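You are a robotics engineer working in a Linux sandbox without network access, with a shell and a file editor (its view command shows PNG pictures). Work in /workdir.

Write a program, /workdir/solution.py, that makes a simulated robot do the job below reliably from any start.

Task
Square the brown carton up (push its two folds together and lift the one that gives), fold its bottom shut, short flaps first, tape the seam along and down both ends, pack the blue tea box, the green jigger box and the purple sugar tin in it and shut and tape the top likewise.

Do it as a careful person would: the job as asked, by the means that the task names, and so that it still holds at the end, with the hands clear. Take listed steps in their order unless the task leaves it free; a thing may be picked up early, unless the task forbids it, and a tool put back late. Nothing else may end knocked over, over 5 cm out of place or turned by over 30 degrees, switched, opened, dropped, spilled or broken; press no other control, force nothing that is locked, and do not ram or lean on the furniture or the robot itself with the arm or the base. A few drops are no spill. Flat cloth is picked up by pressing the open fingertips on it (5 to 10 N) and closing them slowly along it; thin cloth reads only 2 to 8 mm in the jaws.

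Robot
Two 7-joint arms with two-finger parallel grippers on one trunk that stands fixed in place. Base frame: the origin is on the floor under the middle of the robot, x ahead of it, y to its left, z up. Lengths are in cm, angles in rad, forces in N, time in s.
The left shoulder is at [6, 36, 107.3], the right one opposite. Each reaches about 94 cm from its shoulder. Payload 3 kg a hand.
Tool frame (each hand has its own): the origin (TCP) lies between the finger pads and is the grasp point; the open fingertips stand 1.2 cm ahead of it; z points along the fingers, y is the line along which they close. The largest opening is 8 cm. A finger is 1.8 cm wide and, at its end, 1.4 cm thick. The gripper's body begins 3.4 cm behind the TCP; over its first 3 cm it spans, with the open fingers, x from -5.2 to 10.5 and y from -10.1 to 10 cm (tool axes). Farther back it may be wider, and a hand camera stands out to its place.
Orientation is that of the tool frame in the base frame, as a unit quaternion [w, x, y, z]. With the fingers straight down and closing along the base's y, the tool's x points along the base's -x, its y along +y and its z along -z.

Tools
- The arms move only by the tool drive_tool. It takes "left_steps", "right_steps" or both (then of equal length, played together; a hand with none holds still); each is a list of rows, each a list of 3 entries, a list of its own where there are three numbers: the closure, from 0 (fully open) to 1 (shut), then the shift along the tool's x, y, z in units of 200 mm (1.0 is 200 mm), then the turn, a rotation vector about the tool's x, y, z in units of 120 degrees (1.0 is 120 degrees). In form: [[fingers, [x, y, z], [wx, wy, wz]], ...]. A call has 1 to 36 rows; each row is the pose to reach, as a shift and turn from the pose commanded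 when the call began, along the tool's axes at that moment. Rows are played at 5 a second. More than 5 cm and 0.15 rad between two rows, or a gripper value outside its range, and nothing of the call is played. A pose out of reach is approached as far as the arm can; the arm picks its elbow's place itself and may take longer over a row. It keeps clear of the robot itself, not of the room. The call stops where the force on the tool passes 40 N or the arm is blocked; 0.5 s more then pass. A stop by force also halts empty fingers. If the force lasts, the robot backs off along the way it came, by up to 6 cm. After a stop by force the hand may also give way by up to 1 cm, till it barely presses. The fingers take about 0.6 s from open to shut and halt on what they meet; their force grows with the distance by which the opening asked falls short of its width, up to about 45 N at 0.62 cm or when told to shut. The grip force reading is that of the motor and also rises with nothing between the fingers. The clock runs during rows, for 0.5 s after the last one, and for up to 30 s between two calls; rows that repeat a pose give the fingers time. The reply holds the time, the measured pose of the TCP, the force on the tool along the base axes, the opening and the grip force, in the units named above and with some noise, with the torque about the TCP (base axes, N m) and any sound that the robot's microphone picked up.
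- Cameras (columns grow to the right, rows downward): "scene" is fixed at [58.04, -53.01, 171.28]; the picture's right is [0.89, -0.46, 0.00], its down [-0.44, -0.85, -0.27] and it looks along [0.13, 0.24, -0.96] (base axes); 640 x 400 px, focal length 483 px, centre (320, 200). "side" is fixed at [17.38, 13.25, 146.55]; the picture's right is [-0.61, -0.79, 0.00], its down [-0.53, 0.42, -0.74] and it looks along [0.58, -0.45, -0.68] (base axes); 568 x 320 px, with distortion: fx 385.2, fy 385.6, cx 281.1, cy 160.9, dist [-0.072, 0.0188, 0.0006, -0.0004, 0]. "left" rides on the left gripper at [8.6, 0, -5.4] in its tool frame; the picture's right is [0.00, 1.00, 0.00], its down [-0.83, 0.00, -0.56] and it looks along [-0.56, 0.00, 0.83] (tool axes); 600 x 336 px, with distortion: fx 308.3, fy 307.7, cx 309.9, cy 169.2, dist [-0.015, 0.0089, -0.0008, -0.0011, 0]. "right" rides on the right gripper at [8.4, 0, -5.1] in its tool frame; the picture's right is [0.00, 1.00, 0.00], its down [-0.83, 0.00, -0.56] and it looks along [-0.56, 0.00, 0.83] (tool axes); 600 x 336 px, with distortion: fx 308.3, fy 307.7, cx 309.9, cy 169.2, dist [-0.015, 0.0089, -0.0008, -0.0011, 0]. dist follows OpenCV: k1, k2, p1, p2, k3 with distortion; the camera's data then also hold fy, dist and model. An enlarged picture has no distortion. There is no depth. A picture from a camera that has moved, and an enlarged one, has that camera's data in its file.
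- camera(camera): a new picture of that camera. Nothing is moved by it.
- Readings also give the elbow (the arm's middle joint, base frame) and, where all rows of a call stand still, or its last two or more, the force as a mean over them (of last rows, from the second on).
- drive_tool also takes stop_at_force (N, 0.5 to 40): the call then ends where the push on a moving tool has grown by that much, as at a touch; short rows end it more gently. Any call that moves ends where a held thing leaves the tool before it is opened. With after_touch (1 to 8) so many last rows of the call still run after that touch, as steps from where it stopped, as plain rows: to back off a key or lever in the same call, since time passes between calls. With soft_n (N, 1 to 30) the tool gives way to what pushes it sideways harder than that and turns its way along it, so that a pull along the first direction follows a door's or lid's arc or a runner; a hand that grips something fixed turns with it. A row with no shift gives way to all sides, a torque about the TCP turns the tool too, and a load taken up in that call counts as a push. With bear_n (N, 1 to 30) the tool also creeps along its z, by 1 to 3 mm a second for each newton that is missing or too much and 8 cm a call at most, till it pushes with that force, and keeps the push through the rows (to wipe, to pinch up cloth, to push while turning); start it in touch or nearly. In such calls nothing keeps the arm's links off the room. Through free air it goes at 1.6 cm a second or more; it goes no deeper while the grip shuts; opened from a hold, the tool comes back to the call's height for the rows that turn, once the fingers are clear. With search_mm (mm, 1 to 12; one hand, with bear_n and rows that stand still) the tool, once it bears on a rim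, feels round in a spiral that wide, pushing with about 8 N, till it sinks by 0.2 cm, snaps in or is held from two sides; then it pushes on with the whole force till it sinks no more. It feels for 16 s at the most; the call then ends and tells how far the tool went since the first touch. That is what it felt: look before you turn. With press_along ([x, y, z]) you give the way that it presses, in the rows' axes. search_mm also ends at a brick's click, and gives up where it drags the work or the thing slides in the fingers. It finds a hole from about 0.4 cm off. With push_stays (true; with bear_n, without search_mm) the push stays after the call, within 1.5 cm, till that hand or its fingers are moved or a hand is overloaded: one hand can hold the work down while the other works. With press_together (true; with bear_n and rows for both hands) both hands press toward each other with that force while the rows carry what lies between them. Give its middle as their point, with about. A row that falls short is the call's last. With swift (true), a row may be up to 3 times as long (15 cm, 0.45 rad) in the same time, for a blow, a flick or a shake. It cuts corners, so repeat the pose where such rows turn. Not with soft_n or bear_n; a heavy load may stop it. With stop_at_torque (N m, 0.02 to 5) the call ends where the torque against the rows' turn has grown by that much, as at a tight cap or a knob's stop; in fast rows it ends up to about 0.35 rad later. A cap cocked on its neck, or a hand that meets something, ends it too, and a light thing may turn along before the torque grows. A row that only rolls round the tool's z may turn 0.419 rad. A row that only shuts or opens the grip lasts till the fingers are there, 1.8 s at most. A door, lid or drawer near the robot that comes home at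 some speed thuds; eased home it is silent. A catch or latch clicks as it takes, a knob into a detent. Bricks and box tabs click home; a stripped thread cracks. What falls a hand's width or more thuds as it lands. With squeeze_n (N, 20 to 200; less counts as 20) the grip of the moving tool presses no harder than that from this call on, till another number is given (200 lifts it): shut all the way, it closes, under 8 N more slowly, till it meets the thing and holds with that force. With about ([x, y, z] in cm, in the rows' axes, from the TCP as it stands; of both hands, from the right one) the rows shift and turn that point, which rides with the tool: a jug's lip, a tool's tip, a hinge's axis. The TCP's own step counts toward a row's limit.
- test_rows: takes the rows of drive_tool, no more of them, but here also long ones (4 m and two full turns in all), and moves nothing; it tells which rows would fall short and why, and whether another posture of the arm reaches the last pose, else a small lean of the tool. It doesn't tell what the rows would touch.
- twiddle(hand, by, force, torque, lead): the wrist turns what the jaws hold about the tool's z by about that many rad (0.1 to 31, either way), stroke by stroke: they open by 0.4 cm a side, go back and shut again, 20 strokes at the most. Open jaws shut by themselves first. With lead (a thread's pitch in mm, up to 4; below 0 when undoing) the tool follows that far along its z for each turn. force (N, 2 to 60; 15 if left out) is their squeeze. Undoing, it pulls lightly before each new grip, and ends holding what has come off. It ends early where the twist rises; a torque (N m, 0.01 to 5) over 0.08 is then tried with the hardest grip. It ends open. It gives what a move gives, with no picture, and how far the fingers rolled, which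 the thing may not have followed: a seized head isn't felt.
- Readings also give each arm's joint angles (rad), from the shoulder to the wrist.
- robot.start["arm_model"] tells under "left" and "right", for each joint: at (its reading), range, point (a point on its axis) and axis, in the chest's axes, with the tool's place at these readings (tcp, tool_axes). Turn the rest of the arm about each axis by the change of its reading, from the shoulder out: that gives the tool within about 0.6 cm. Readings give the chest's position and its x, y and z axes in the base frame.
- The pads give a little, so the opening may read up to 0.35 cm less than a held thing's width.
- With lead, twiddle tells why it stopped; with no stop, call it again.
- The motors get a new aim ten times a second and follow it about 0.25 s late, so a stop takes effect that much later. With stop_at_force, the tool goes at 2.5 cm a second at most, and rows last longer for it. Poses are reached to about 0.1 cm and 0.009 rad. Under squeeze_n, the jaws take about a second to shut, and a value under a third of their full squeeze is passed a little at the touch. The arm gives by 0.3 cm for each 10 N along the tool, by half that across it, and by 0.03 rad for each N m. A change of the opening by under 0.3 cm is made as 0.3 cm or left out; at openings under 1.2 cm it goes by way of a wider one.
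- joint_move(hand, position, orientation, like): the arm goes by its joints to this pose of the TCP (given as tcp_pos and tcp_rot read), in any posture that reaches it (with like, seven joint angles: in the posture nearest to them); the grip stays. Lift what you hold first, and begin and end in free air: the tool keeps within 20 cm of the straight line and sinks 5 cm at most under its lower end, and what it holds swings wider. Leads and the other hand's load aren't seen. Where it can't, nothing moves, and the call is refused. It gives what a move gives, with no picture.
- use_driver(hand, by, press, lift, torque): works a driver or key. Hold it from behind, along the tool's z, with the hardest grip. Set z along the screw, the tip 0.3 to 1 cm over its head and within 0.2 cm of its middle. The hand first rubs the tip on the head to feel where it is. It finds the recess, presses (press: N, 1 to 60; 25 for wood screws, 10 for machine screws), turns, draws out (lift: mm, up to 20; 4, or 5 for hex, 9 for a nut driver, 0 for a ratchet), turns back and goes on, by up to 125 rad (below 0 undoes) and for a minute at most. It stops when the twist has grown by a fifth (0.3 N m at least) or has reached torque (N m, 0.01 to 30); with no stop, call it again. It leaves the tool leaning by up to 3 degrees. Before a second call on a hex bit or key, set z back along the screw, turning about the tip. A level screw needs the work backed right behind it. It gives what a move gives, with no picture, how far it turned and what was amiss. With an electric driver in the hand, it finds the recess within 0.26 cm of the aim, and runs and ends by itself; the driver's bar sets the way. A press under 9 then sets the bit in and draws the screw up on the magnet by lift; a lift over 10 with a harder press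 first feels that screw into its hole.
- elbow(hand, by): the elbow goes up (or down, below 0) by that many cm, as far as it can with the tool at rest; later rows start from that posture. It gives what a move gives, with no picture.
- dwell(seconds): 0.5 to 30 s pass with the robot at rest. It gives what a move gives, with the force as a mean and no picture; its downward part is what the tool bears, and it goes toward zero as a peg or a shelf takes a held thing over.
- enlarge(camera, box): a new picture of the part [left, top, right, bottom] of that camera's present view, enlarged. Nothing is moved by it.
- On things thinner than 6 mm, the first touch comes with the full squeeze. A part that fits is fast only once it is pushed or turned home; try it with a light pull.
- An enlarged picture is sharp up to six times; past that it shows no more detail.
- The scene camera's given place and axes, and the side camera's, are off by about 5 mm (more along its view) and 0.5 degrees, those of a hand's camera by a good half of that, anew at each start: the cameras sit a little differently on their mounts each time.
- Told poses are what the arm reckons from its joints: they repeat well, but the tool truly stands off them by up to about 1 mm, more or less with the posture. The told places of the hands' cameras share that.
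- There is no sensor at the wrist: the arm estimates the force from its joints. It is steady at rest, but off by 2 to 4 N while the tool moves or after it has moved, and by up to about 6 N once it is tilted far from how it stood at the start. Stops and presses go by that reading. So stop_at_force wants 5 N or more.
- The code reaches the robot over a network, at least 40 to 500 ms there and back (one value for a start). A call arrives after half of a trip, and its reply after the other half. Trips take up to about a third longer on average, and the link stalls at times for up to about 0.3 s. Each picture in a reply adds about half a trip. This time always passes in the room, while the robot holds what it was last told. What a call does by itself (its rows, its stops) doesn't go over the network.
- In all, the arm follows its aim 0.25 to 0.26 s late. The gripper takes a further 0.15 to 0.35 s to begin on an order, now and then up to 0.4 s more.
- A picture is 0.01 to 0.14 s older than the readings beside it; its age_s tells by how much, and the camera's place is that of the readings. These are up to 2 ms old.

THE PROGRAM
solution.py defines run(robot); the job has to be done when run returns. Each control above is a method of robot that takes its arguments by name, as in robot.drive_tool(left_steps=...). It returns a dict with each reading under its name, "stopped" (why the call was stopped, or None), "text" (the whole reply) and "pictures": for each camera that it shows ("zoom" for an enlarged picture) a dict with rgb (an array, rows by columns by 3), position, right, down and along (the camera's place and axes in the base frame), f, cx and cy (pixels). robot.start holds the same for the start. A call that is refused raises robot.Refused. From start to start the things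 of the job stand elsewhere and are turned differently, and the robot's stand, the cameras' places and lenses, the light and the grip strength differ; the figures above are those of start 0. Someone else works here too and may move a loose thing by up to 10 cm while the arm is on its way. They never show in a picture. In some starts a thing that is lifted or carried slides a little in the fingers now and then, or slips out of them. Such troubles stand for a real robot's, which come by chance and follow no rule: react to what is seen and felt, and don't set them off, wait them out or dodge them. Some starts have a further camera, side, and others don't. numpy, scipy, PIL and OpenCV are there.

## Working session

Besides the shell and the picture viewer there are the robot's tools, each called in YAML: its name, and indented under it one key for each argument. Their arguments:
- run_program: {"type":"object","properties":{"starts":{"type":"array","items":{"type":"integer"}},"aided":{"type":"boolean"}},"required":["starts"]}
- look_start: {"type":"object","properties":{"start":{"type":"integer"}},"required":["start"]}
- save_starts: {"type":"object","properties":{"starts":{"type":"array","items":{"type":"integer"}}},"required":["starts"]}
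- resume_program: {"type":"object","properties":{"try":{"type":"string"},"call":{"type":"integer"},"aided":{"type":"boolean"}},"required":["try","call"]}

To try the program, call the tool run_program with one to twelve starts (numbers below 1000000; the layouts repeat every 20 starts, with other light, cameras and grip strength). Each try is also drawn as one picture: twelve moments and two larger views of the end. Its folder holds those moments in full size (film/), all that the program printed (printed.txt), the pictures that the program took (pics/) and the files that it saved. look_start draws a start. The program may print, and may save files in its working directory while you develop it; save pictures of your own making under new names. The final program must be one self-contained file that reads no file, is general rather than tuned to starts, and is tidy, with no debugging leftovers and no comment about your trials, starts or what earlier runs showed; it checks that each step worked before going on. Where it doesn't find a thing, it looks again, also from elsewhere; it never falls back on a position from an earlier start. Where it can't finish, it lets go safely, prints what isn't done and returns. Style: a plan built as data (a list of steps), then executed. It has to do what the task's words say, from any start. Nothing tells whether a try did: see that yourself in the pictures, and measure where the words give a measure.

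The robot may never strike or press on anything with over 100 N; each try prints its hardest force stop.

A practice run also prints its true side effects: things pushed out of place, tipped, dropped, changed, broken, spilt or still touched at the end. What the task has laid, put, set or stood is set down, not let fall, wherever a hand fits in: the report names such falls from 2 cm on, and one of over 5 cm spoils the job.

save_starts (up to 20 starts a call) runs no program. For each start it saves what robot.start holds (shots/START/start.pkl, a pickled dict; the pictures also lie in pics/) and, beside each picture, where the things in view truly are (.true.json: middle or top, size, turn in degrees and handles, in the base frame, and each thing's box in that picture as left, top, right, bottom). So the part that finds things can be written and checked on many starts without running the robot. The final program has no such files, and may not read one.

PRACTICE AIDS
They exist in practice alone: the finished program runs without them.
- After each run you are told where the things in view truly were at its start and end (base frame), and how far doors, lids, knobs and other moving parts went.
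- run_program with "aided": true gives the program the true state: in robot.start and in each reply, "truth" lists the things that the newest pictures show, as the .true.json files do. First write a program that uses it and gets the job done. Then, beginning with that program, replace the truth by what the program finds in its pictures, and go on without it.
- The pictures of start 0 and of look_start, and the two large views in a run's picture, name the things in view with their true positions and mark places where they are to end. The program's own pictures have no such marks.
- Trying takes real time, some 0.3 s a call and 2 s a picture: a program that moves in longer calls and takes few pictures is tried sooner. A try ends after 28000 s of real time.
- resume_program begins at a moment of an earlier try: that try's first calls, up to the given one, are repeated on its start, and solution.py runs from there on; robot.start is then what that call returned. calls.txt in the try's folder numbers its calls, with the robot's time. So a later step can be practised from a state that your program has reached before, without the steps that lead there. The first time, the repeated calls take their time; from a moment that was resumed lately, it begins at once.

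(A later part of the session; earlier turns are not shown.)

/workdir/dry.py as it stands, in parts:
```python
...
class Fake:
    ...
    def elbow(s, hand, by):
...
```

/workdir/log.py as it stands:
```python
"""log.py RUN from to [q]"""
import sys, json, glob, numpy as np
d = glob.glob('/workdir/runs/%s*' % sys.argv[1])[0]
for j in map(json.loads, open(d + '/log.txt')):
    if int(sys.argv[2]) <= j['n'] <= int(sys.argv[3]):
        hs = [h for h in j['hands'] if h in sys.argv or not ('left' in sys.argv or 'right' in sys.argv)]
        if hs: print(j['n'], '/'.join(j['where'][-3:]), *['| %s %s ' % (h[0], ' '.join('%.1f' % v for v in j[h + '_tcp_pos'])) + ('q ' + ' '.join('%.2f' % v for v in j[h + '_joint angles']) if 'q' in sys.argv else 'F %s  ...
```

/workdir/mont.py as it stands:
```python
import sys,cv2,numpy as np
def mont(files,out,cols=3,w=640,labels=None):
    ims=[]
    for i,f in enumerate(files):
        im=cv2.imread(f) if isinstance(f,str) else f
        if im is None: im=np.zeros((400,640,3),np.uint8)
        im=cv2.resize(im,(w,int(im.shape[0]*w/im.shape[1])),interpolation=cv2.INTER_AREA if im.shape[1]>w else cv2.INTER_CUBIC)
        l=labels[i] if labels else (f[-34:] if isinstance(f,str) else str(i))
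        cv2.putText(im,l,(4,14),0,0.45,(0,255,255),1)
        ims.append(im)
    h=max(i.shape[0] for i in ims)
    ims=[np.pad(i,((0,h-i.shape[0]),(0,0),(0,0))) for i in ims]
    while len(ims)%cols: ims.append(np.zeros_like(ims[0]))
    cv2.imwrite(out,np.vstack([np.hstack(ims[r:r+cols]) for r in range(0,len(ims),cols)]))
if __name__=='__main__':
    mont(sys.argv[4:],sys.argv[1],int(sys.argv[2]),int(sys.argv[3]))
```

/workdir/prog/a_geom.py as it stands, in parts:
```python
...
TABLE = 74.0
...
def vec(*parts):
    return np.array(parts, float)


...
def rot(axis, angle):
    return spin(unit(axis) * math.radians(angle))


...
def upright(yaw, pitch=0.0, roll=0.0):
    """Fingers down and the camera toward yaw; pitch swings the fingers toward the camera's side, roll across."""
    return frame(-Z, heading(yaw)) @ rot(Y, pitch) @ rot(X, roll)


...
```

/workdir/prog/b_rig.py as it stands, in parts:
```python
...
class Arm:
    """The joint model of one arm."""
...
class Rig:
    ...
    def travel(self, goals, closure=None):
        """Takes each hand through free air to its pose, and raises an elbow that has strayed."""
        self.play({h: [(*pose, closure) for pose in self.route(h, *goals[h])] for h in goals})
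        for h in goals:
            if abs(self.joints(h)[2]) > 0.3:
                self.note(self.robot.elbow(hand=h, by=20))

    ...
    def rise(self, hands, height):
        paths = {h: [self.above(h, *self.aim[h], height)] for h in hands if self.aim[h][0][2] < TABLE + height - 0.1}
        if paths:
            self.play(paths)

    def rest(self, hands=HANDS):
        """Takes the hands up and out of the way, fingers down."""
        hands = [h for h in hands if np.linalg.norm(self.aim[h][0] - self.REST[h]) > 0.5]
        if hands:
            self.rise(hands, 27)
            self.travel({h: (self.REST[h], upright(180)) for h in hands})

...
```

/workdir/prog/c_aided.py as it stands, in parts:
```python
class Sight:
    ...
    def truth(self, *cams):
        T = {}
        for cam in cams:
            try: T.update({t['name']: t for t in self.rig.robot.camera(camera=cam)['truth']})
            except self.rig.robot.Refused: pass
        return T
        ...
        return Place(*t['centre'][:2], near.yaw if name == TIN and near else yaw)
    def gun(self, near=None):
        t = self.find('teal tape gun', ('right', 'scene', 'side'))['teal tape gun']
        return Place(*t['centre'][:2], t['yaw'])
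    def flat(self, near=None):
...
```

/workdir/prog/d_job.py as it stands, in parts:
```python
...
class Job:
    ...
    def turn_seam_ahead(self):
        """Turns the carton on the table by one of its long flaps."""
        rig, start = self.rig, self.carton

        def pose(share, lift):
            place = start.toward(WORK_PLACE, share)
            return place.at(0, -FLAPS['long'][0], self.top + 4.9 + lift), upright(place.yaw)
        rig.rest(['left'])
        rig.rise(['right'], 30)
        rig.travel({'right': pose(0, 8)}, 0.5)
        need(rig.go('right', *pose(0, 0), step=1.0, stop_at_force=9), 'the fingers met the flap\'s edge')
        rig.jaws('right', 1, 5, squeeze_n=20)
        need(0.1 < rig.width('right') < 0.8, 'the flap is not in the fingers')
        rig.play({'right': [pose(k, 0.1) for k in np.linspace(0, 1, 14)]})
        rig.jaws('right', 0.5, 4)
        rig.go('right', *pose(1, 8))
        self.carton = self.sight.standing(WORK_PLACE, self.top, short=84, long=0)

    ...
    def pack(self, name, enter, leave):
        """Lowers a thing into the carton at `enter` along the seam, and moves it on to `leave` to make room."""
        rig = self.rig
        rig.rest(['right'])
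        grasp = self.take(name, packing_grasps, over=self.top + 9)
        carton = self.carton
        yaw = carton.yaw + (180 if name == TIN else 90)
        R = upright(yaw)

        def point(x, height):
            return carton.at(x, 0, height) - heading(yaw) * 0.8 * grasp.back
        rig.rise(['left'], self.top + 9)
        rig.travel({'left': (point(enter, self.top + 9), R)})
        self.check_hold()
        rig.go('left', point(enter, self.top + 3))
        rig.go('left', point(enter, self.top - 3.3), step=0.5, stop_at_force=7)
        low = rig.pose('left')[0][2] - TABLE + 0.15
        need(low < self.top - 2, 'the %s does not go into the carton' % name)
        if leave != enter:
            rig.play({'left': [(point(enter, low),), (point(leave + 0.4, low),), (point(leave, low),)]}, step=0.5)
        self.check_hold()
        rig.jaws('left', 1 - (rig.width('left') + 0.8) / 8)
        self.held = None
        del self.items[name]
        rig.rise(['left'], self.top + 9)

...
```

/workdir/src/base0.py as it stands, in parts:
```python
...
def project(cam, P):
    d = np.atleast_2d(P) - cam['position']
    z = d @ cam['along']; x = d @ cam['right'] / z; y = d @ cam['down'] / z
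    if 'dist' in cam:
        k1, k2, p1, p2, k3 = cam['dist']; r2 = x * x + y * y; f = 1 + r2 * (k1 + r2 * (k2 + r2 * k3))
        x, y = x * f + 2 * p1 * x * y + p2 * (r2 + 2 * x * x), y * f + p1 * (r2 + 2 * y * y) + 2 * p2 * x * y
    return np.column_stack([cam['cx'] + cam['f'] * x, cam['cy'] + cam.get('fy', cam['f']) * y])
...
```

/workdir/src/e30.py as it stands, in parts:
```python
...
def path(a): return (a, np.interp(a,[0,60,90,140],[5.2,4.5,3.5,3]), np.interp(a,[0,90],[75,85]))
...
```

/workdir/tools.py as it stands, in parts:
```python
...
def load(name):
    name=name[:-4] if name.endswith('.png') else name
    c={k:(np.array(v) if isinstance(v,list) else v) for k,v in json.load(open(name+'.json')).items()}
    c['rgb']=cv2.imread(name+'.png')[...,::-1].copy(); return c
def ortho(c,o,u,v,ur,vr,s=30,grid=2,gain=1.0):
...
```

run_program:
  starts: [7]
  aided: true

```text
start 7: the program ran to its end; ended at 283 s after 117 calls; force stops 0; side effects: none; picture: runs/051_start7/film.png
truly, at the start (base frame, cm): brown carton middle [65.2, -26.4, 74.2], turned -83.0 degrees; blue tea box middle [75.6, -5.8, 76.1], turned 95.0 degrees; brown carton inside top [60.8, -27.0, 80.8], turned -83.0 degrees; green jigger box middle [76.8, 15.2, 76.1], turned 19.0 degrees; purple sugar tin middle [66.3, 5.7, 76.0], turned 93.0 degrees; brown carton left bottom flap middle [56.9, -24.5, 74.8], turned to 0.0 degrees (shut 90.0, open 0.0); brown carton front bottom flap middle [56.9, -27.5, 74.2], turned to 0.0 degrees (shut 90.0, open 0.0); brown carton back bottom flap middle [58.6, -40.4, 75.0], turned to 0.0 degrees (shut 90.0, open 0.0); brown carton left wall middle [64.8, -23.4, 74.8], turned to 2.0 degrees (shut 90.0, open 0.0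); brown carton right bottom flap middle [59.4, -43.3, 74.4], turned to -0.0 degrees (shut 90.0, open 0.0); brown carton back wall middle [66.9, -39.3, 75.0], turned to 178.0 degrees (shut 90.0, open 0.0); brown carton right wall middle [67.3, -42.3, 74.4], turned to 2.0 degrees (shut 90.0, open 0.0); brown carton left top flap middle [72.8, -22.4, 74.8], turned to 0.0 degrees (shut 90.0, open 0.0); brown carton front top flap middle [73.5, -25.3, 74.2], turned to 0.0 degrees (shut 90.0, open 0.0); brown carton back top flap middle [75.2, -38.2, 75.0], turned to 0.0 degrees (shut 90.0, open 0.0)
truly, at the end (base frame, cm): brown carton middle [63.3, -17.5, 85.6], turned -22.0 degrees; blue tea box middle [82.0, 21.5, 76.1], turned 90.0 degrees; brown carton inside top [65.8, -11.4, 90.1], turned -22.0 degrees; green jigger box middle [60.0, 21.6, 76.1], turned 90.0 degrees; purple sugar tin middle [71.0, 21.6, 76.0], turned -176.0 degrees; brown carton back bottom flap middle [67.4, -7.6, 92.7], turned to 52.8 degrees (shut 90.0, open 0.0); brown carton left bottom flap middle [59.9, -9.0, 90.5], turned to 87.0 degrees (shut 90.0, open 0.0); brown carton back wall middle [68.4, -5.2, 85.6], turned to 90.4 degrees (shut 90.0, open 0.0); brown carton front bottom flap middle [64.3, -15.1, 92.7], turned to 52.8 degrees (shut 90.0, open 0.0); brown carton right bottom flap middle [71.8, -13.7, 90.5], turned to 87.0 degrees (shut 90.0, open 0.0); brown carton left wall middle [56.9, -7.7, 85.6], turned to 89.6 degrees (shut 90.0, open 0.0); brown carton right wall middle [74.8, -15.0, 85.6], turned to 89.6 degrees (shut 90.0, open 0.0); brown carton back top flap middle [68.4, -5.2, 77.3], turned to 0.4 degrees (shut 90.0, open 0.0); brown carton left top flap middle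 [56.9, -7.7, 77.7], turned to 0.0 degrees (shut 90.0, open 0.0); brown carton right top flap middle [74.8, -15.0, 77.7], turned to -0.0 degrees (shut 90.0, open 0.0); brown carton front top flap middle [63.3, -17.5, 77.3], turned to 1.4 degrees (shut 90.0, open 0.0)
truly, parts that move: brown carton left bottom flap turns from 90 (shut) to 0 (open) degrees: 0 at the start, 0 to 137.5 on the way, 87 at the end; brown carton front bottom flap turns from 90 (shut) to 0 (open) degrees: 0 at the start, -0.3 to 90.4 on the way, 52.8 at the end; brown carton back bottom flap turns from 90 (shut) to 0 (open) degrees: 0 at the start, 0 to 90.4 on the way, 52.8 at the end; brown carton left wall turns from 90 (shut) to 0 (open) degrees: 2 at the start, 2 to 135 on the way, 89.6 at the end; brown carton right bottom flap turns from 90 (shut) to 0 (open) degrees: -0 at the start, -0 to 139.3 on the way, 87 at the end; brown carton back wall turns from 90 (shut) to 0 (open) degrees: 178 at the start, 45 to 178 on the way, 90.4 at the end; brown carton right wall turns from 90 (shut) to 0 (open) degrees: 2 at the start, 2 to 135 on the way, 89.6 at the end; brown carton left top flap turns from 90 (shut) to 0 (open) degrees: 0 at the start, 0 to 0 on the way, 0 at the end
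0 find the carton and the things (call 0, t=0)
   flat (65.20, -26.40, -83.0 deg) expected None
1 set the things aside (call 5, t=3)
2 square the carton up (call 48, t=93)
   flat (65.20, -26.40, -83.0 deg) expected (65.20, -26.40, -83.0 deg)
   flat (65.90, -13.50, -83.0 deg) expected (65.77, -13.02, -83.0 deg)
   flat (65.90, -13.50, -83.0 deg) expected (65.90, -13.50, -83.0 deg)
   flat (66.10, -15.20, -83.0 deg) expected (65.90, -13.50, -83.0 deg)
3 stand the carton bottom up (call 72, t=158)
   carton (65.44, -10.92, -85.0 deg) expected (65.50, -11.00, -85.0 deg) tilt 90 bbf=0 btf=0 bw=90 fbf=0 ftf=0 lbf=0 ltf=0 lw=90 rbf=0 rw=90
4 fold the bottom's short flaps (call 81, t=183)
   carton (65.44, -10.82, -85.0 deg) expected (65.44, -10.92, -85.0 deg) tilt 90 bbf=0 btf=-0 bw=90 fbf=0 ftf=1 lbf=83 ltf=0 lw=90 rbf=84 rw=90
5 turn the seam ahead (call 89, t=216)
   carton (65.30, -11.22, -22.0 deg) expected (65.50, -11.00, -22.0 deg) tilt 90 bbf=0 btf=-0 bw=93 fbf=-0 ftf=1 lbf=83 ltf=0 lw=87 rbf=84 rw=87
6 fold the bottom's long flaps (call 100, t=246)
   carton (65.80, -11.32, -22.0 deg) expected (65.30, -11.22, -22.0 deg) tilt 90 bbf=53 btf=0 bw=90 fbf=53 ftf=1 lbf=87 ltf=0 lw=90 rbf=87 rw=90
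7 take the tape gun (call 111, t=277)
FAILED 7 Trouble('no teal tape gun') [('take_gun', 887), ('gun', 364), ('find', 358)]
clock: 280.5
left_tcp_pos: [67.36, 3.22, 101.9]
left_tcp_rot: [0.142, 0.804, 0.538, -0.209]
left_force: [-1.0, 1.3, -1.3]
left_torque: [-0.24, 0.18, 0.01]
left_width: 7.16
left_gripper_force: 0.1
left_joint angles: [0.101, 0.531, 0.34, 1.536, 0.38, 1.124, -1.737]
left_elbow: [28.29, 31.0, 130.58]
right_tcp_pos: [43.91, -46.02, 105.97]
right_tcp_rot: [0.001, 0.001, 1.0, -0.001]
right_force: [0.9, 1.1, -1.8]
right_torque: [0.04, 0.04, 0.0]
right_width: 7.24
right_gripper_force: 0.1
right_joint angles: [-0.428, -0.471, 0.162, 2.573, 0.084, 1.033, -0.326]
right_elbow: [0.11, -31.81, 139.19]
right joints allow a turn about the tool's z of: [3.142, -4.189]
chest position: [0.01, -0.01, 107.3]
chest axes: [[1.0, 0.0, 0.0], [0.0, 1.0, 0.0], [0.0, 0.0, 1.0]]
```

```bash
cd /workdir && python3 - <<'EOF'
s = open('prog/c_aided.py').read()
s = s.replace('''    def gun(self, near=None):
''', '''    def gun(self, near=None):
        if near is None: self.rig.travel({'right': (vec(58, -60, 108), upright(180))})
''')
open('prog/c_aided.py','w').write(s)
s = open('prog/d_job.py').read()
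s = s.replace('''        rig.rest(['right'])
        self.gun = self.sight.gun()
''', '''        rig.rise(['right'], 30)
        self.gun = self.sight.gun()
''')
open('prog/d_job.py','w').write(s)
EOF
./build aided from=051:7
```

```text
resume /workdir/runs/051_start7 call 111
```

resume_program:
  try: "runs/051_start7"
  call: 111
  aided: true

```text
start 7: the program ran to its end; ended at 284 s after 7 calls; force stops 0; side effects: none; picture: runs/052_start7/film.png
truly, at the start (base frame, cm): brown carton middle [65.2, -26.4, 74.2], turned -83.0 degrees; blue tea box middle [75.6, -5.8, 76.1], turned 95.0 degrees; brown carton inside top [60.8, -27.0, 80.8], turned -83.0 degrees; green jigger box middle [76.8, 15.2, 76.1], turned 19.0 degrees; purple sugar tin middle [66.3, 5.7, 76.0], turned 93.0 degrees; brown carton left bottom flap middle [56.9, -24.5, 74.8], turned to 0.0 degrees (shut 90.0, open 0.0); brown carton front bottom flap middle [56.9, -27.5, 74.2], turned to 0.0 degrees (shut 90.0, open 0.0); brown carton back bottom flap middle [58.6, -40.4, 75.0], turned to 0.0 degrees (shut 90.0, open 0.0); brown carton left wall middle [64.8, -23.4, 74.8], turned to 2.0 degrees (shut 90.0, open 0.0); brown carton right bottom flap middle [59.4, -43.3, 74.4], turned to -0.0 degrees (shut 90.0, open 0.0); brown carton back wall middle [66.9, -39.3, 75.0], turned to 178.0 degrees (shut 90.0, open 0.0); brown carton right wall middle [67.3, -42.3, 74.4], turned to 2.0 degrees (shut 90.0, open 0.0); brown carton left top flap middle [72.8, -22.4, 74.8], turned to 0.0 degrees (shut 90.0, open 0.0); brown carton front top flap middle [73.5, -25.3, 74.2], turned to 0.0 degrees (shut 90.0, open 0.0); brown carton back top flap middle [75.2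, -38.2, 75.0], turned to 0.0 degrees (shut 90.0, open 0.0)
truly, at the end (base frame, cm): brown carton middle [63.3, -17.5, 85.6], turned -22.0 degrees; blue tea box middle [82.0, 21.5, 76.1], turned 90.0 degrees; brown carton inside top [65.8, -11.4, 90.1], turned -22.0 degrees; green jigger box middle [60.0, 21.6, 76.1], turned 90.0 degrees; purple sugar tin middle [71.0, 21.6, 76.0], turned -176.0 degrees; brown carton back bottom flap middle [67.4, -7.6, 92.7], turned to 52.8 degrees (shut 90.0, open 0.0); brown carton left bottom flap middle [59.9, -9.0, 90.5], turned to 87.0 degrees (shut 90.0, open 0.0); brown carton back wall middle [68.4, -5.2, 85.6], turned to 90.4 degrees (shut 90.0, open 0.0); brown carton front bottom flap middle [64.3, -15.1, 92.7], turned to 52.8 degrees (shut 90.0, open 0.0); brown carton right bottom flap middle [71.8, -13.7, 90.5], turned to 87.0 degrees (shut 90.0, open 0.0); brown carton left wall middle [56.9, -7.7, 85.6], turned to 89.6 degrees (shut 90.0, open 0.0); brown carton right wall middle [74.8, -15.0, 85.6], turned to 89.6 degrees (shut 90.0, open 0.0); brown carton back top flap middle [68.4, -5.2, 77.3], turned to 0.4 degrees (shut 90.0, open 0.0); brown carton left top flap middle [56.9, -7.7, 77.7], turned to 0.0 degrees (shut 90.0, open 0.0); brown carton right top flap middle [74.8, -15.0, 77.7], turned to -0.0 degrees (shut 90.0, open 0.0); brown carton front top flap middle [63.3, -17.5, 77.3], turned to 1.4 degrees (shut 90.0, open 0.0)
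truly, parts that move: brown carton left bottom flap turns from 90 (shut) to 0 (open) degrees: 0 at the start, 0 to 137.5 on the way, 87 at the end; brown carton front bottom flap turns from 90 (shut) to 0 (open) degrees: 0 at the start, -0.3 to 90.4 on the way, 52.8 at the end; brown carton back bottom flap turns from 90 (shut) to 0 (open) degrees: 0 at the start, 0 to 90.4 on the way, 52.8 at the end; brown carton left wall turns from 90 (shut) to 0 (open) degrees: 2 at the start, 2 to 135 on the way, 89.6 at the end; brown carton right bottom flap turns from 90 (shut) to 0 (open) degrees: -0 at the start, -0 to 139.3 on the way, 87 at the end; brown carton back wall turns from 90 (shut) to 0 (open) degrees: 178 at the start, 45 to 178 on the way, 90.4 at the end; brown carton right wall turns from 90 (shut) to 0 (open) degrees: 2 at the start, 2 to 135 on the way, 89.6 at the end; brown carton left top flap turns from 90 (shut) to 0 (open) degrees: 0 at the start, 0 to 0 on the way, 0 at the end
7 take the tape gun (call 111, t=277)
FAILED 7 Trouble('no teal tape gun') [('take_gun', 888), ('gun', 365), ('find', 358)]
clock: 281.5
left_tcp_pos: [67.33, 3.21, 101.94]
left_tcp_rot: [0.142, 0.804, 0.538, -0.209]
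left_force: [-1.4, 1.7, -1.0]
left_torque: [-0.26, 0.19, -0.07]
left_width: 7.16
left_gripper_force: 0.0
left_joint angles: [0.101, 0.531, 0.34, 1.538, 0.38, 1.122, -1.735]
left_elbow: [28.29, 30.99, 130.6]
right_tcp_pos: [57.93, -59.95, 108.03]
right_tcp_rot: [0.002, 0.003, 1.0, -0.001]
right_force: [0.9, 1.1, -1.8]
right_torque: [0.03, 0.09, 0.03]
right_width: 7.24
right_gripper_force: 0.0
right_joint angles: [-0.351, 0.065, -0.084, 1.965, 0.005, 1.108, -0.431]
right_elbow: [15.4, -40.2, 138.32]
right joints allow a turn about the tool's z of: [2.443, -3.142]
chest position: [-0.01, 0.01, 107.3]
chest axes: [[1.0, 0.0, 0.0002], [0.0, 1.0, -0.0002], [-0.0002, 0.0002, 1.0]]
```

```bash
cd /workdir && ls runs/052*/pics | grep -v json | tail; python3 mont.py v/m.png 2 600 $(ls runs/052*/pics/*.png | tail -5 | head -4); grep -l "tape gun" shots/*/pics/*.true.json | head; grep -o '"name": "[^"]*gun[^}]*}' -h shots/*/pics/*.true.json runs/0[0-4]*/pics/*.true.json 2>/dev/null | cut -c1-200| sort | uniq -c | sort -rn | head
```

```text
141_scene.png
144_right.png
145_scene.png
146_side.png
147_scene.png
148_side.png
shots/11/pics/000_left.true.json
shots/11/pics/000_right.true.json
shots/11/pics/000_scene.true.json
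shots/11/pics/000_side.true.json
shots/17/pics/000_left.true.json
shots/17/pics/000_right.true.json
shots/17/pics/000_scene.true.json
shots/17/pics/000_side.true.json
shots/4/pics/000_left.true.json
shots/4/pics/000_right.true.json
      2 "name": "teal tape gun", "centre": [75.0, -60.1, 76.9], "size": [30.7, 12.5, 5.8], "yaw": 10.0, "tilt": 0, "foot_top_z": [74.0, 79.8], "handles": [[66.1, -63.5, 76.9]]}
      1 "name": "teal tape gun", "centre": [75.0, -65.1, 76.9], "size": [30.7, 12.5, 5.8], "yaw": 10.0, "tilt": 0, "foot_top_z": [74.0, 79.8], "handles": [[66.1, -68.5, 76.9]]}
      1 "name": "teal tape gun", "centre": [75.0, -65.1, 76.9], "size": [30.7, 12.5, 5.8], "yaw": 10.0, "tilt": 0, "foot_top_z": [74.0, 79.8], "handles": [[66.1, -68.5, 76.9]], "box": [415, 38, 494, 118]}
      1 "name": "teal tape gun", "centre": [75.0, -65.1, 76.9], "size": [30.7, 12.5, 5.8], "yaw": 10.0, "tilt": 0, "foot_top_z": [74.0, 79.8], "handles": [[66.1, -68.5, 76.9]], "box": [407, 212, 465, 295]}
      1 "name": "teal tape gun", "centre": [75.0, -65.1, 76.9], "size": [30.7, 12.5, 5.8], "yaw": 10.0, "tilt": 0, "foot_top_z": [74.0, 79.8], "handles": [[66.1, -68.5, 76.9]], "box": [-2, 99, 164, 293]}
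      1 "name": "teal tape gun", "centre": [75.0, -65.1, 76.9], "size": [30.7, 12.5, 5.8], "yaw": 10.0, "tilt": 0, "foot_top_z": [74.0, 79.8], "handles": [[66.1, -68.4, 76.9]]}
      1 "name": "teal tape gun", "centre": [75.0, -65.1, 76.9], "size": [30.7, 12.5, 5.8], "yaw": 10.0, "tilt": 0, "foot_top_z": [74.0, 79.8], "handles": [[66.1, -68.4, 76.9]], "box": [68, 171, 217, 341]}
      1 "name": "teal tape gun", "centre": [75.0, -65.1, 76.9], "size": [30.7, 12.5, 5.8], "yaw": 10.0, "tilt": 0, "foot_top_z": [74.0, 79.8], "handles": [[66.1, -68.4, 76.9]], "box": [482, 232, 558, 385]}
      1 "name": "teal tape gun", "centre": [75.0, -65.1, 76.9], "size": [30.7, 12.5, 5.8], "yaw": 10.0, "tilt": 0, "foot_top_z": [74.0, 79.8], "handles": [[66.1, -68.4, 76.9]], "box": [335, 242, 417, 326]}
      1 "name": "teal tape gun", "centre": [75.0, -60.1, 76.9], "size": [30.7, 12.5, 5.8], "yaw": 10.0, "tilt": 0, "foot_top_z": [74.0, 79.8], "handles": [[66.1, -63.5, 76.9]], "box": [69, 87, 215, 261]}
```

View /workdir/v/m.png

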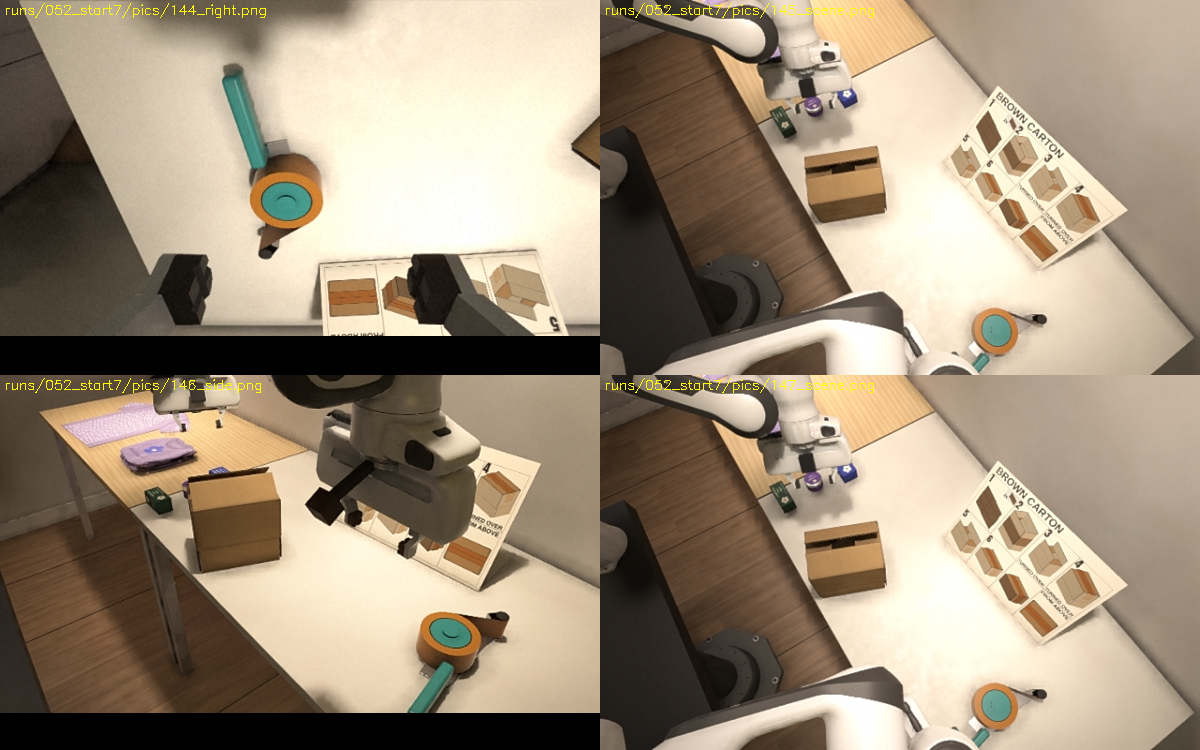

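```bash
cd /workdir && python3 mont.py v/m.png 4 480 $(for k in $(seq 0 19); do echo shots/$k/pics/000_scene.png; done); cat mont.py | head -20
```

```text
import sys,cv2,numpy as np
def mont(files,out,cols=3,w=640,labels=None):
    ims=[]
    for i,f in enumerate(files):
        im=cv2.imread(f) if isinstance(f,str) else f
        if im is None: im=np.zeros((400,640,3),np.uint8)
        im=cv2.resize(im,(w,int(im.shape[0]*w/im.shape[1])),interpolation=cv2.INTER_AREA if im.shape[1]>w else cv2.INTER_CUBIC)
        l=labels[i] if labels else (f[-34:] if isinstance(f,str) else str(i))
        cv2.putText(im,l,(4,14),0,0.45,(0,255,255),1)
        ims.append(im)
    h=max(i.shape[0] for i in ims)
    ims=[np.pad(i,((0,h-i.shape[0]),(0,0),(0,0))) for i in ims]
    while len(ims)%cols: ims.append(np.zeros_like(ims[0]))
    cv2.imwrite(out,np.vstack([np.hstack(ims[r:r+cols]) for r in range(0,len(ims),cols)]))
if __name__=='__main__':
    mont(sys.argv[4:],sys.argv[1],int(sys.argv[2]),int(sys.argv[3]))
```

View /workdir/v/m.png

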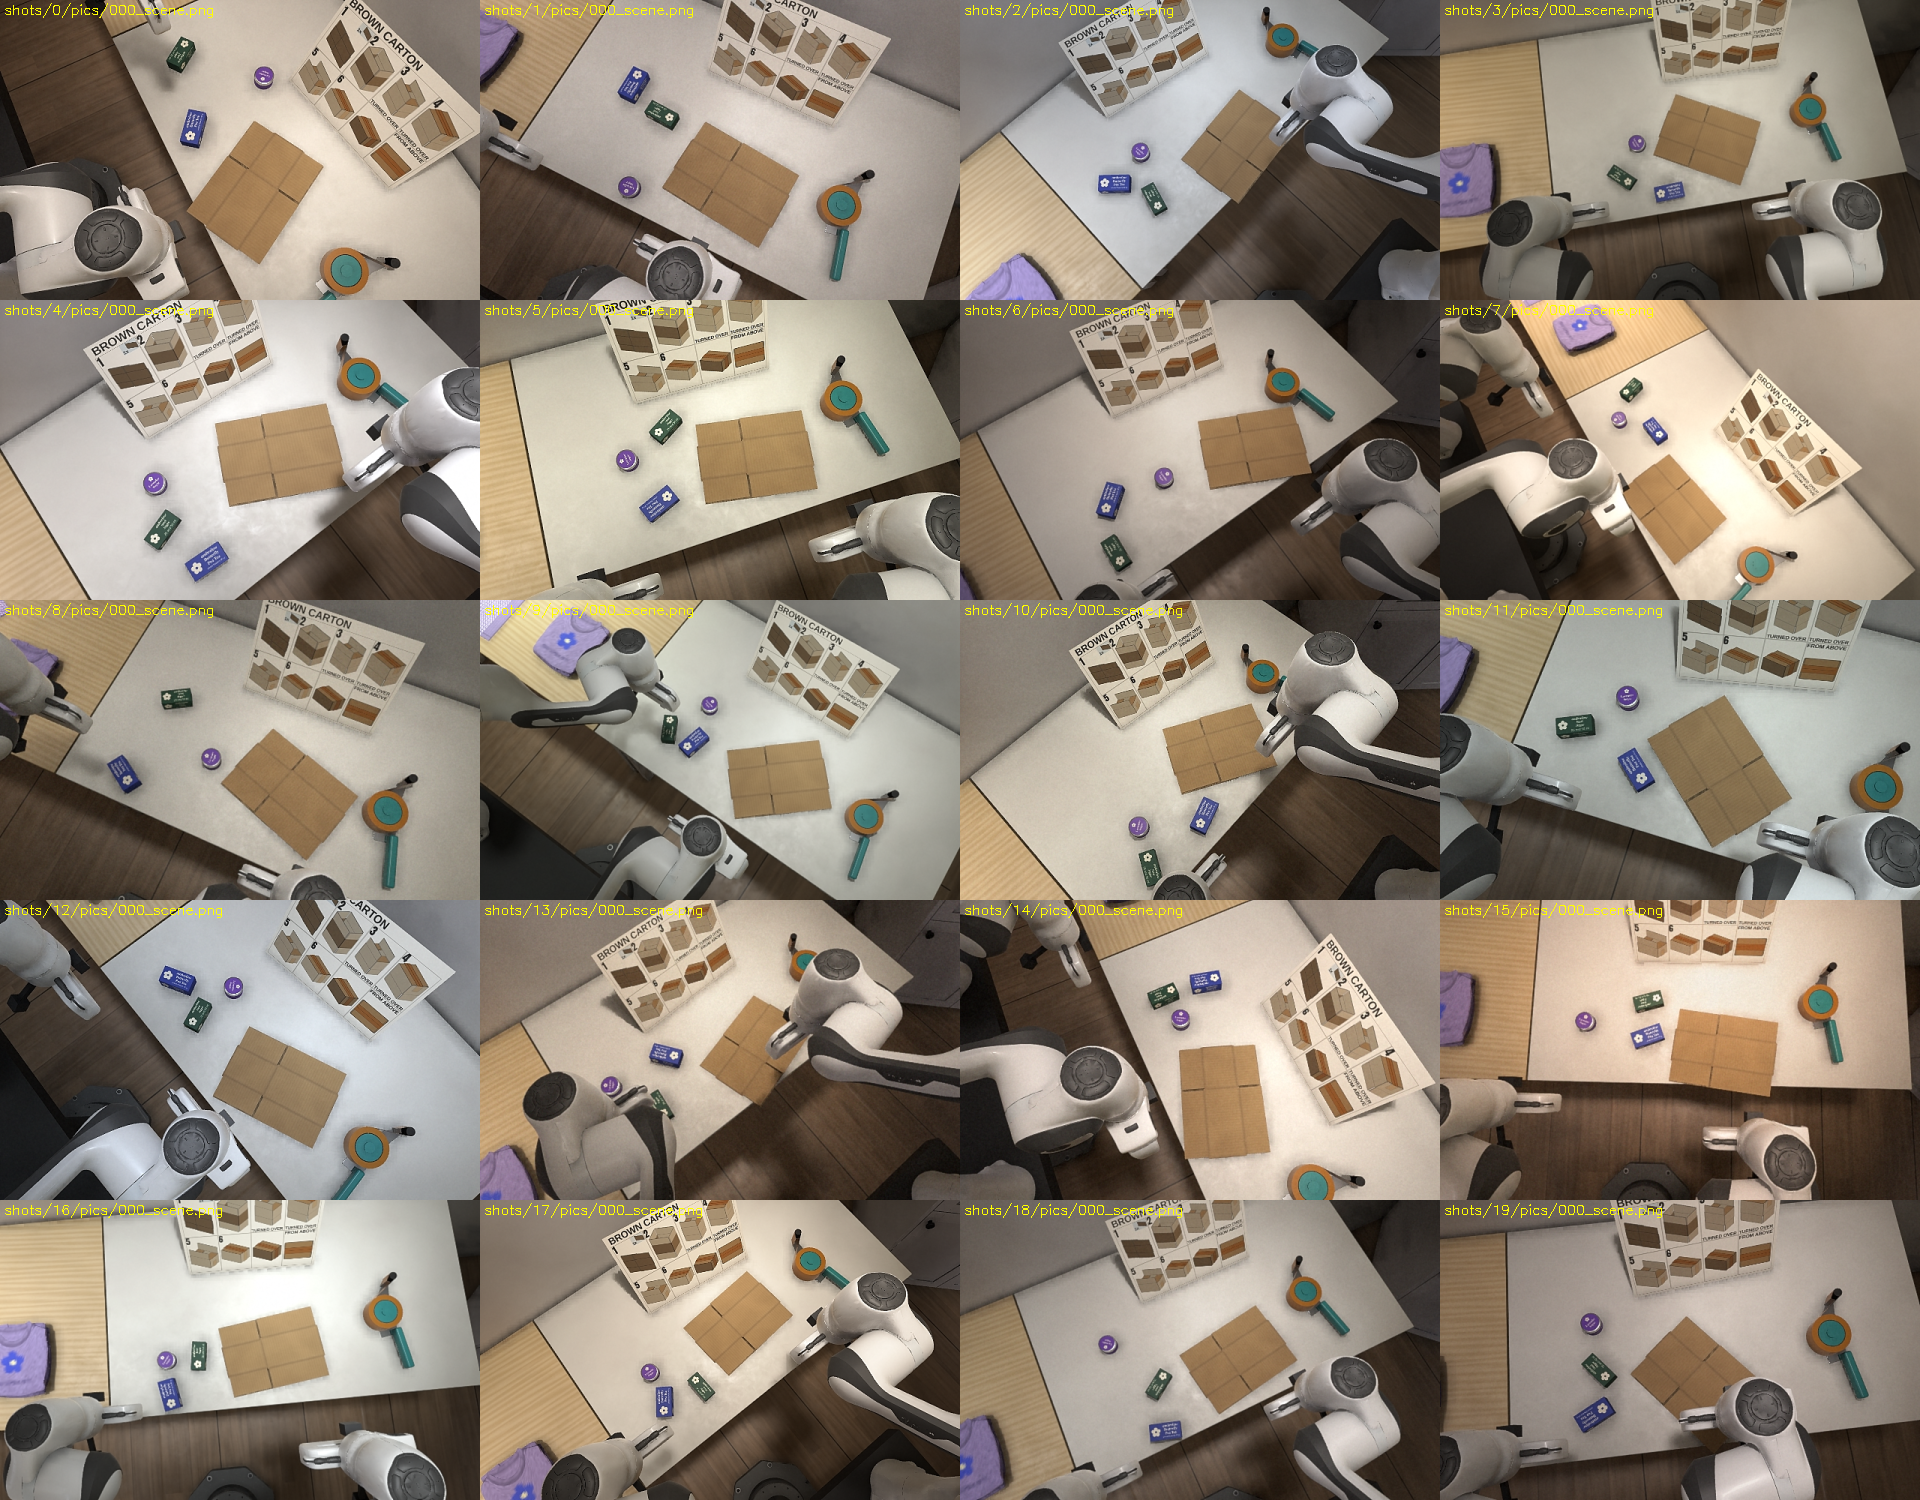

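```bash
cd /workdir && cat > /tmp/o.py <<'EOF'
import sys; sys.path.insert(0,'/workdir')
from tools import *
ims=[]
for k in range(20):
    c=load('shots/%d/pics/000_scene'%k)
    im=ortho(c,vec(0,0,74),-Y,X,(-45,85),(35,115),s=3.6,grid=10); ims.append(im)
mont(ims,'v/m.png',4,468)
EOF
python3 /tmp/o.py
```

```text
(no output)
```

View /workdir/v/m.png

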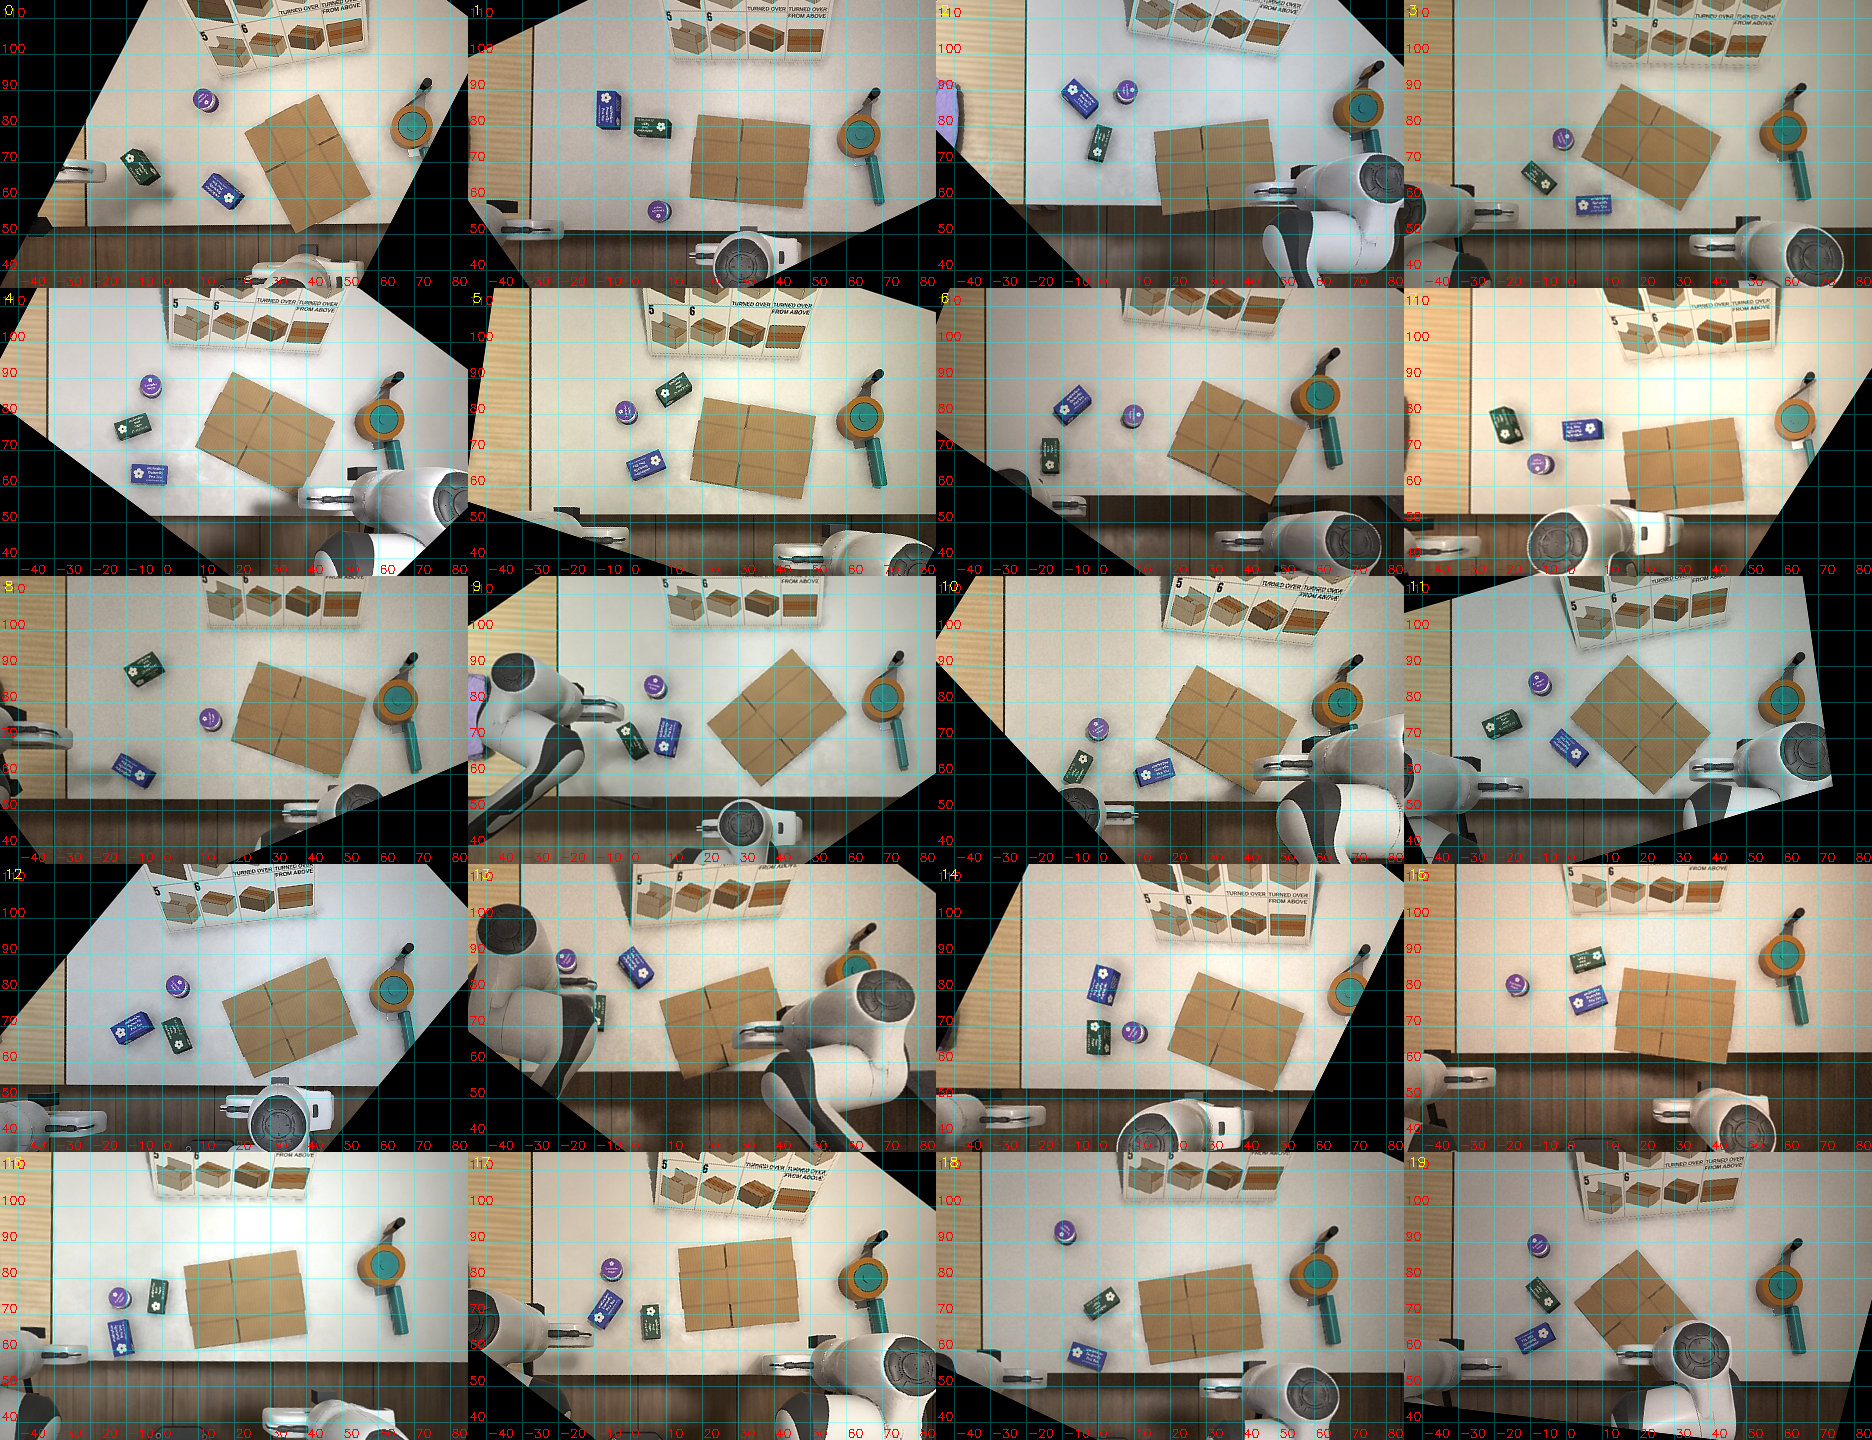

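```bash
cd /workdir
cat > /tmp/c.py <<'EOF'
import sys; sys.path.insert(0,'/workdir')
from tools import *; import lay
def chroma(rgb):
    im = cv2.GaussianBlur(rgb.astype(np.float32), (0,0), .8) + 6
    L = np.log(im); uv = np.dstack([L[...,0]-L[...,1], L[...,2]-L[...,1]])
    n = (np.abs(uv).max(2) < .27) & (rgb.max(2) < 252); n &= L[...,1] >= np.percentile(L[...,1][n], 60)
    w = np.median(L[n], axis=0); L = L - w
    return np.dstack([L[...,0]-L[...,1], L[...,2]-L[...,1]]), L.mean(2), w
im = np.full((900,900,3),255,np.uint8); im2=im.copy()
P = lambda u,v: (int(450+u*280), int(450-v*280))
for a in np.arange(-1.5,1.6,.25):
    for I in (im,im2):
        cv2.line(I,P(a,-2),P(a,2),(220,220,220)); cv2.line(I,P(-2,a),P(2,a),(220,220,220)); cv2.putText(I,'%g'%a,P(a,-1.55),0,.35,0); cv2.putText(I,'%g'%a,P(-1.6,a),0,.35,0)
rng=np.random.default_rng(0)
for k in range(20):
    T = lay.truth(k)
    for cam in ('scene','left','right','side'):
        f='shots/%d/pics/000_%s'%(k,cam)
        if not os.path.exists(f+'.png'): continue
        c = load(f); uv, L, w = chroma(c['rgb'])
        def put(pts, col, n=25):
            px = project(c, pts); ok = (px>0).all(1)&(px[:,0]<uv.shape[1]-1)&(px[:,1]<uv.shape[0]-1)&((pts-c['position'])@c['along']>5)
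            for x,y in px[ok].astype(int)[:n]:
                cv2.circle(im,P(*uv[y,x]),1,col,-1); cv2.circle(im2,P(uv[y,x,0]-uv[y,x,1],L[y,x]*.5+1),1,col,-1)
        def box(t, xr, yr, z):
            R=rot(Z,t['yaw']); return np.array([vec(*t['centre'][:2],74)+R@vec(rng.uniform(*xr),rng.uniform(*yr),z) for _ in range(40)])
        for n,col,s in (('blue tea box',(255,0,0),(4,2)),('green jigger box',(0,160,0),(3.8,1.7)),('purple sugar tin',(200,0,200),(1.8,1.8))):
            if n in T: put(box(T[n],(-s[0],s[0]),(-s[1],s[1]),rng.uniform(1,4)),col)
        put(box(T['brown carton'],(-8,21),(-10,10),1),(0,80,160))
        if cam in('scene','side'):
            put(box({'centre':[75,35],'yaw':0},(-10,10),(-2,2),0),(0,220,220),12)
            put(box({'centre':[44,0],'yaw':0},(-3,3),(-20,10),0),(60,60,60),12)
        if 'teal tape gun' in T:
            t=T['teal tape gun']; put(box(t,(1.5,5.5),(-1,3),5.8),(200,200,0)); put(box(t,(-14,-3),(-2.3,-1.2),3),(160,160,0)); put(box(t,(2.5,4.5),(5.2,5.9),5.3),(0,120,255))
cv2.imwrite('v/m.png',np.hstack([im,im2]))
EOF
python3 /tmp/c.py
```

```text
(no output)
```

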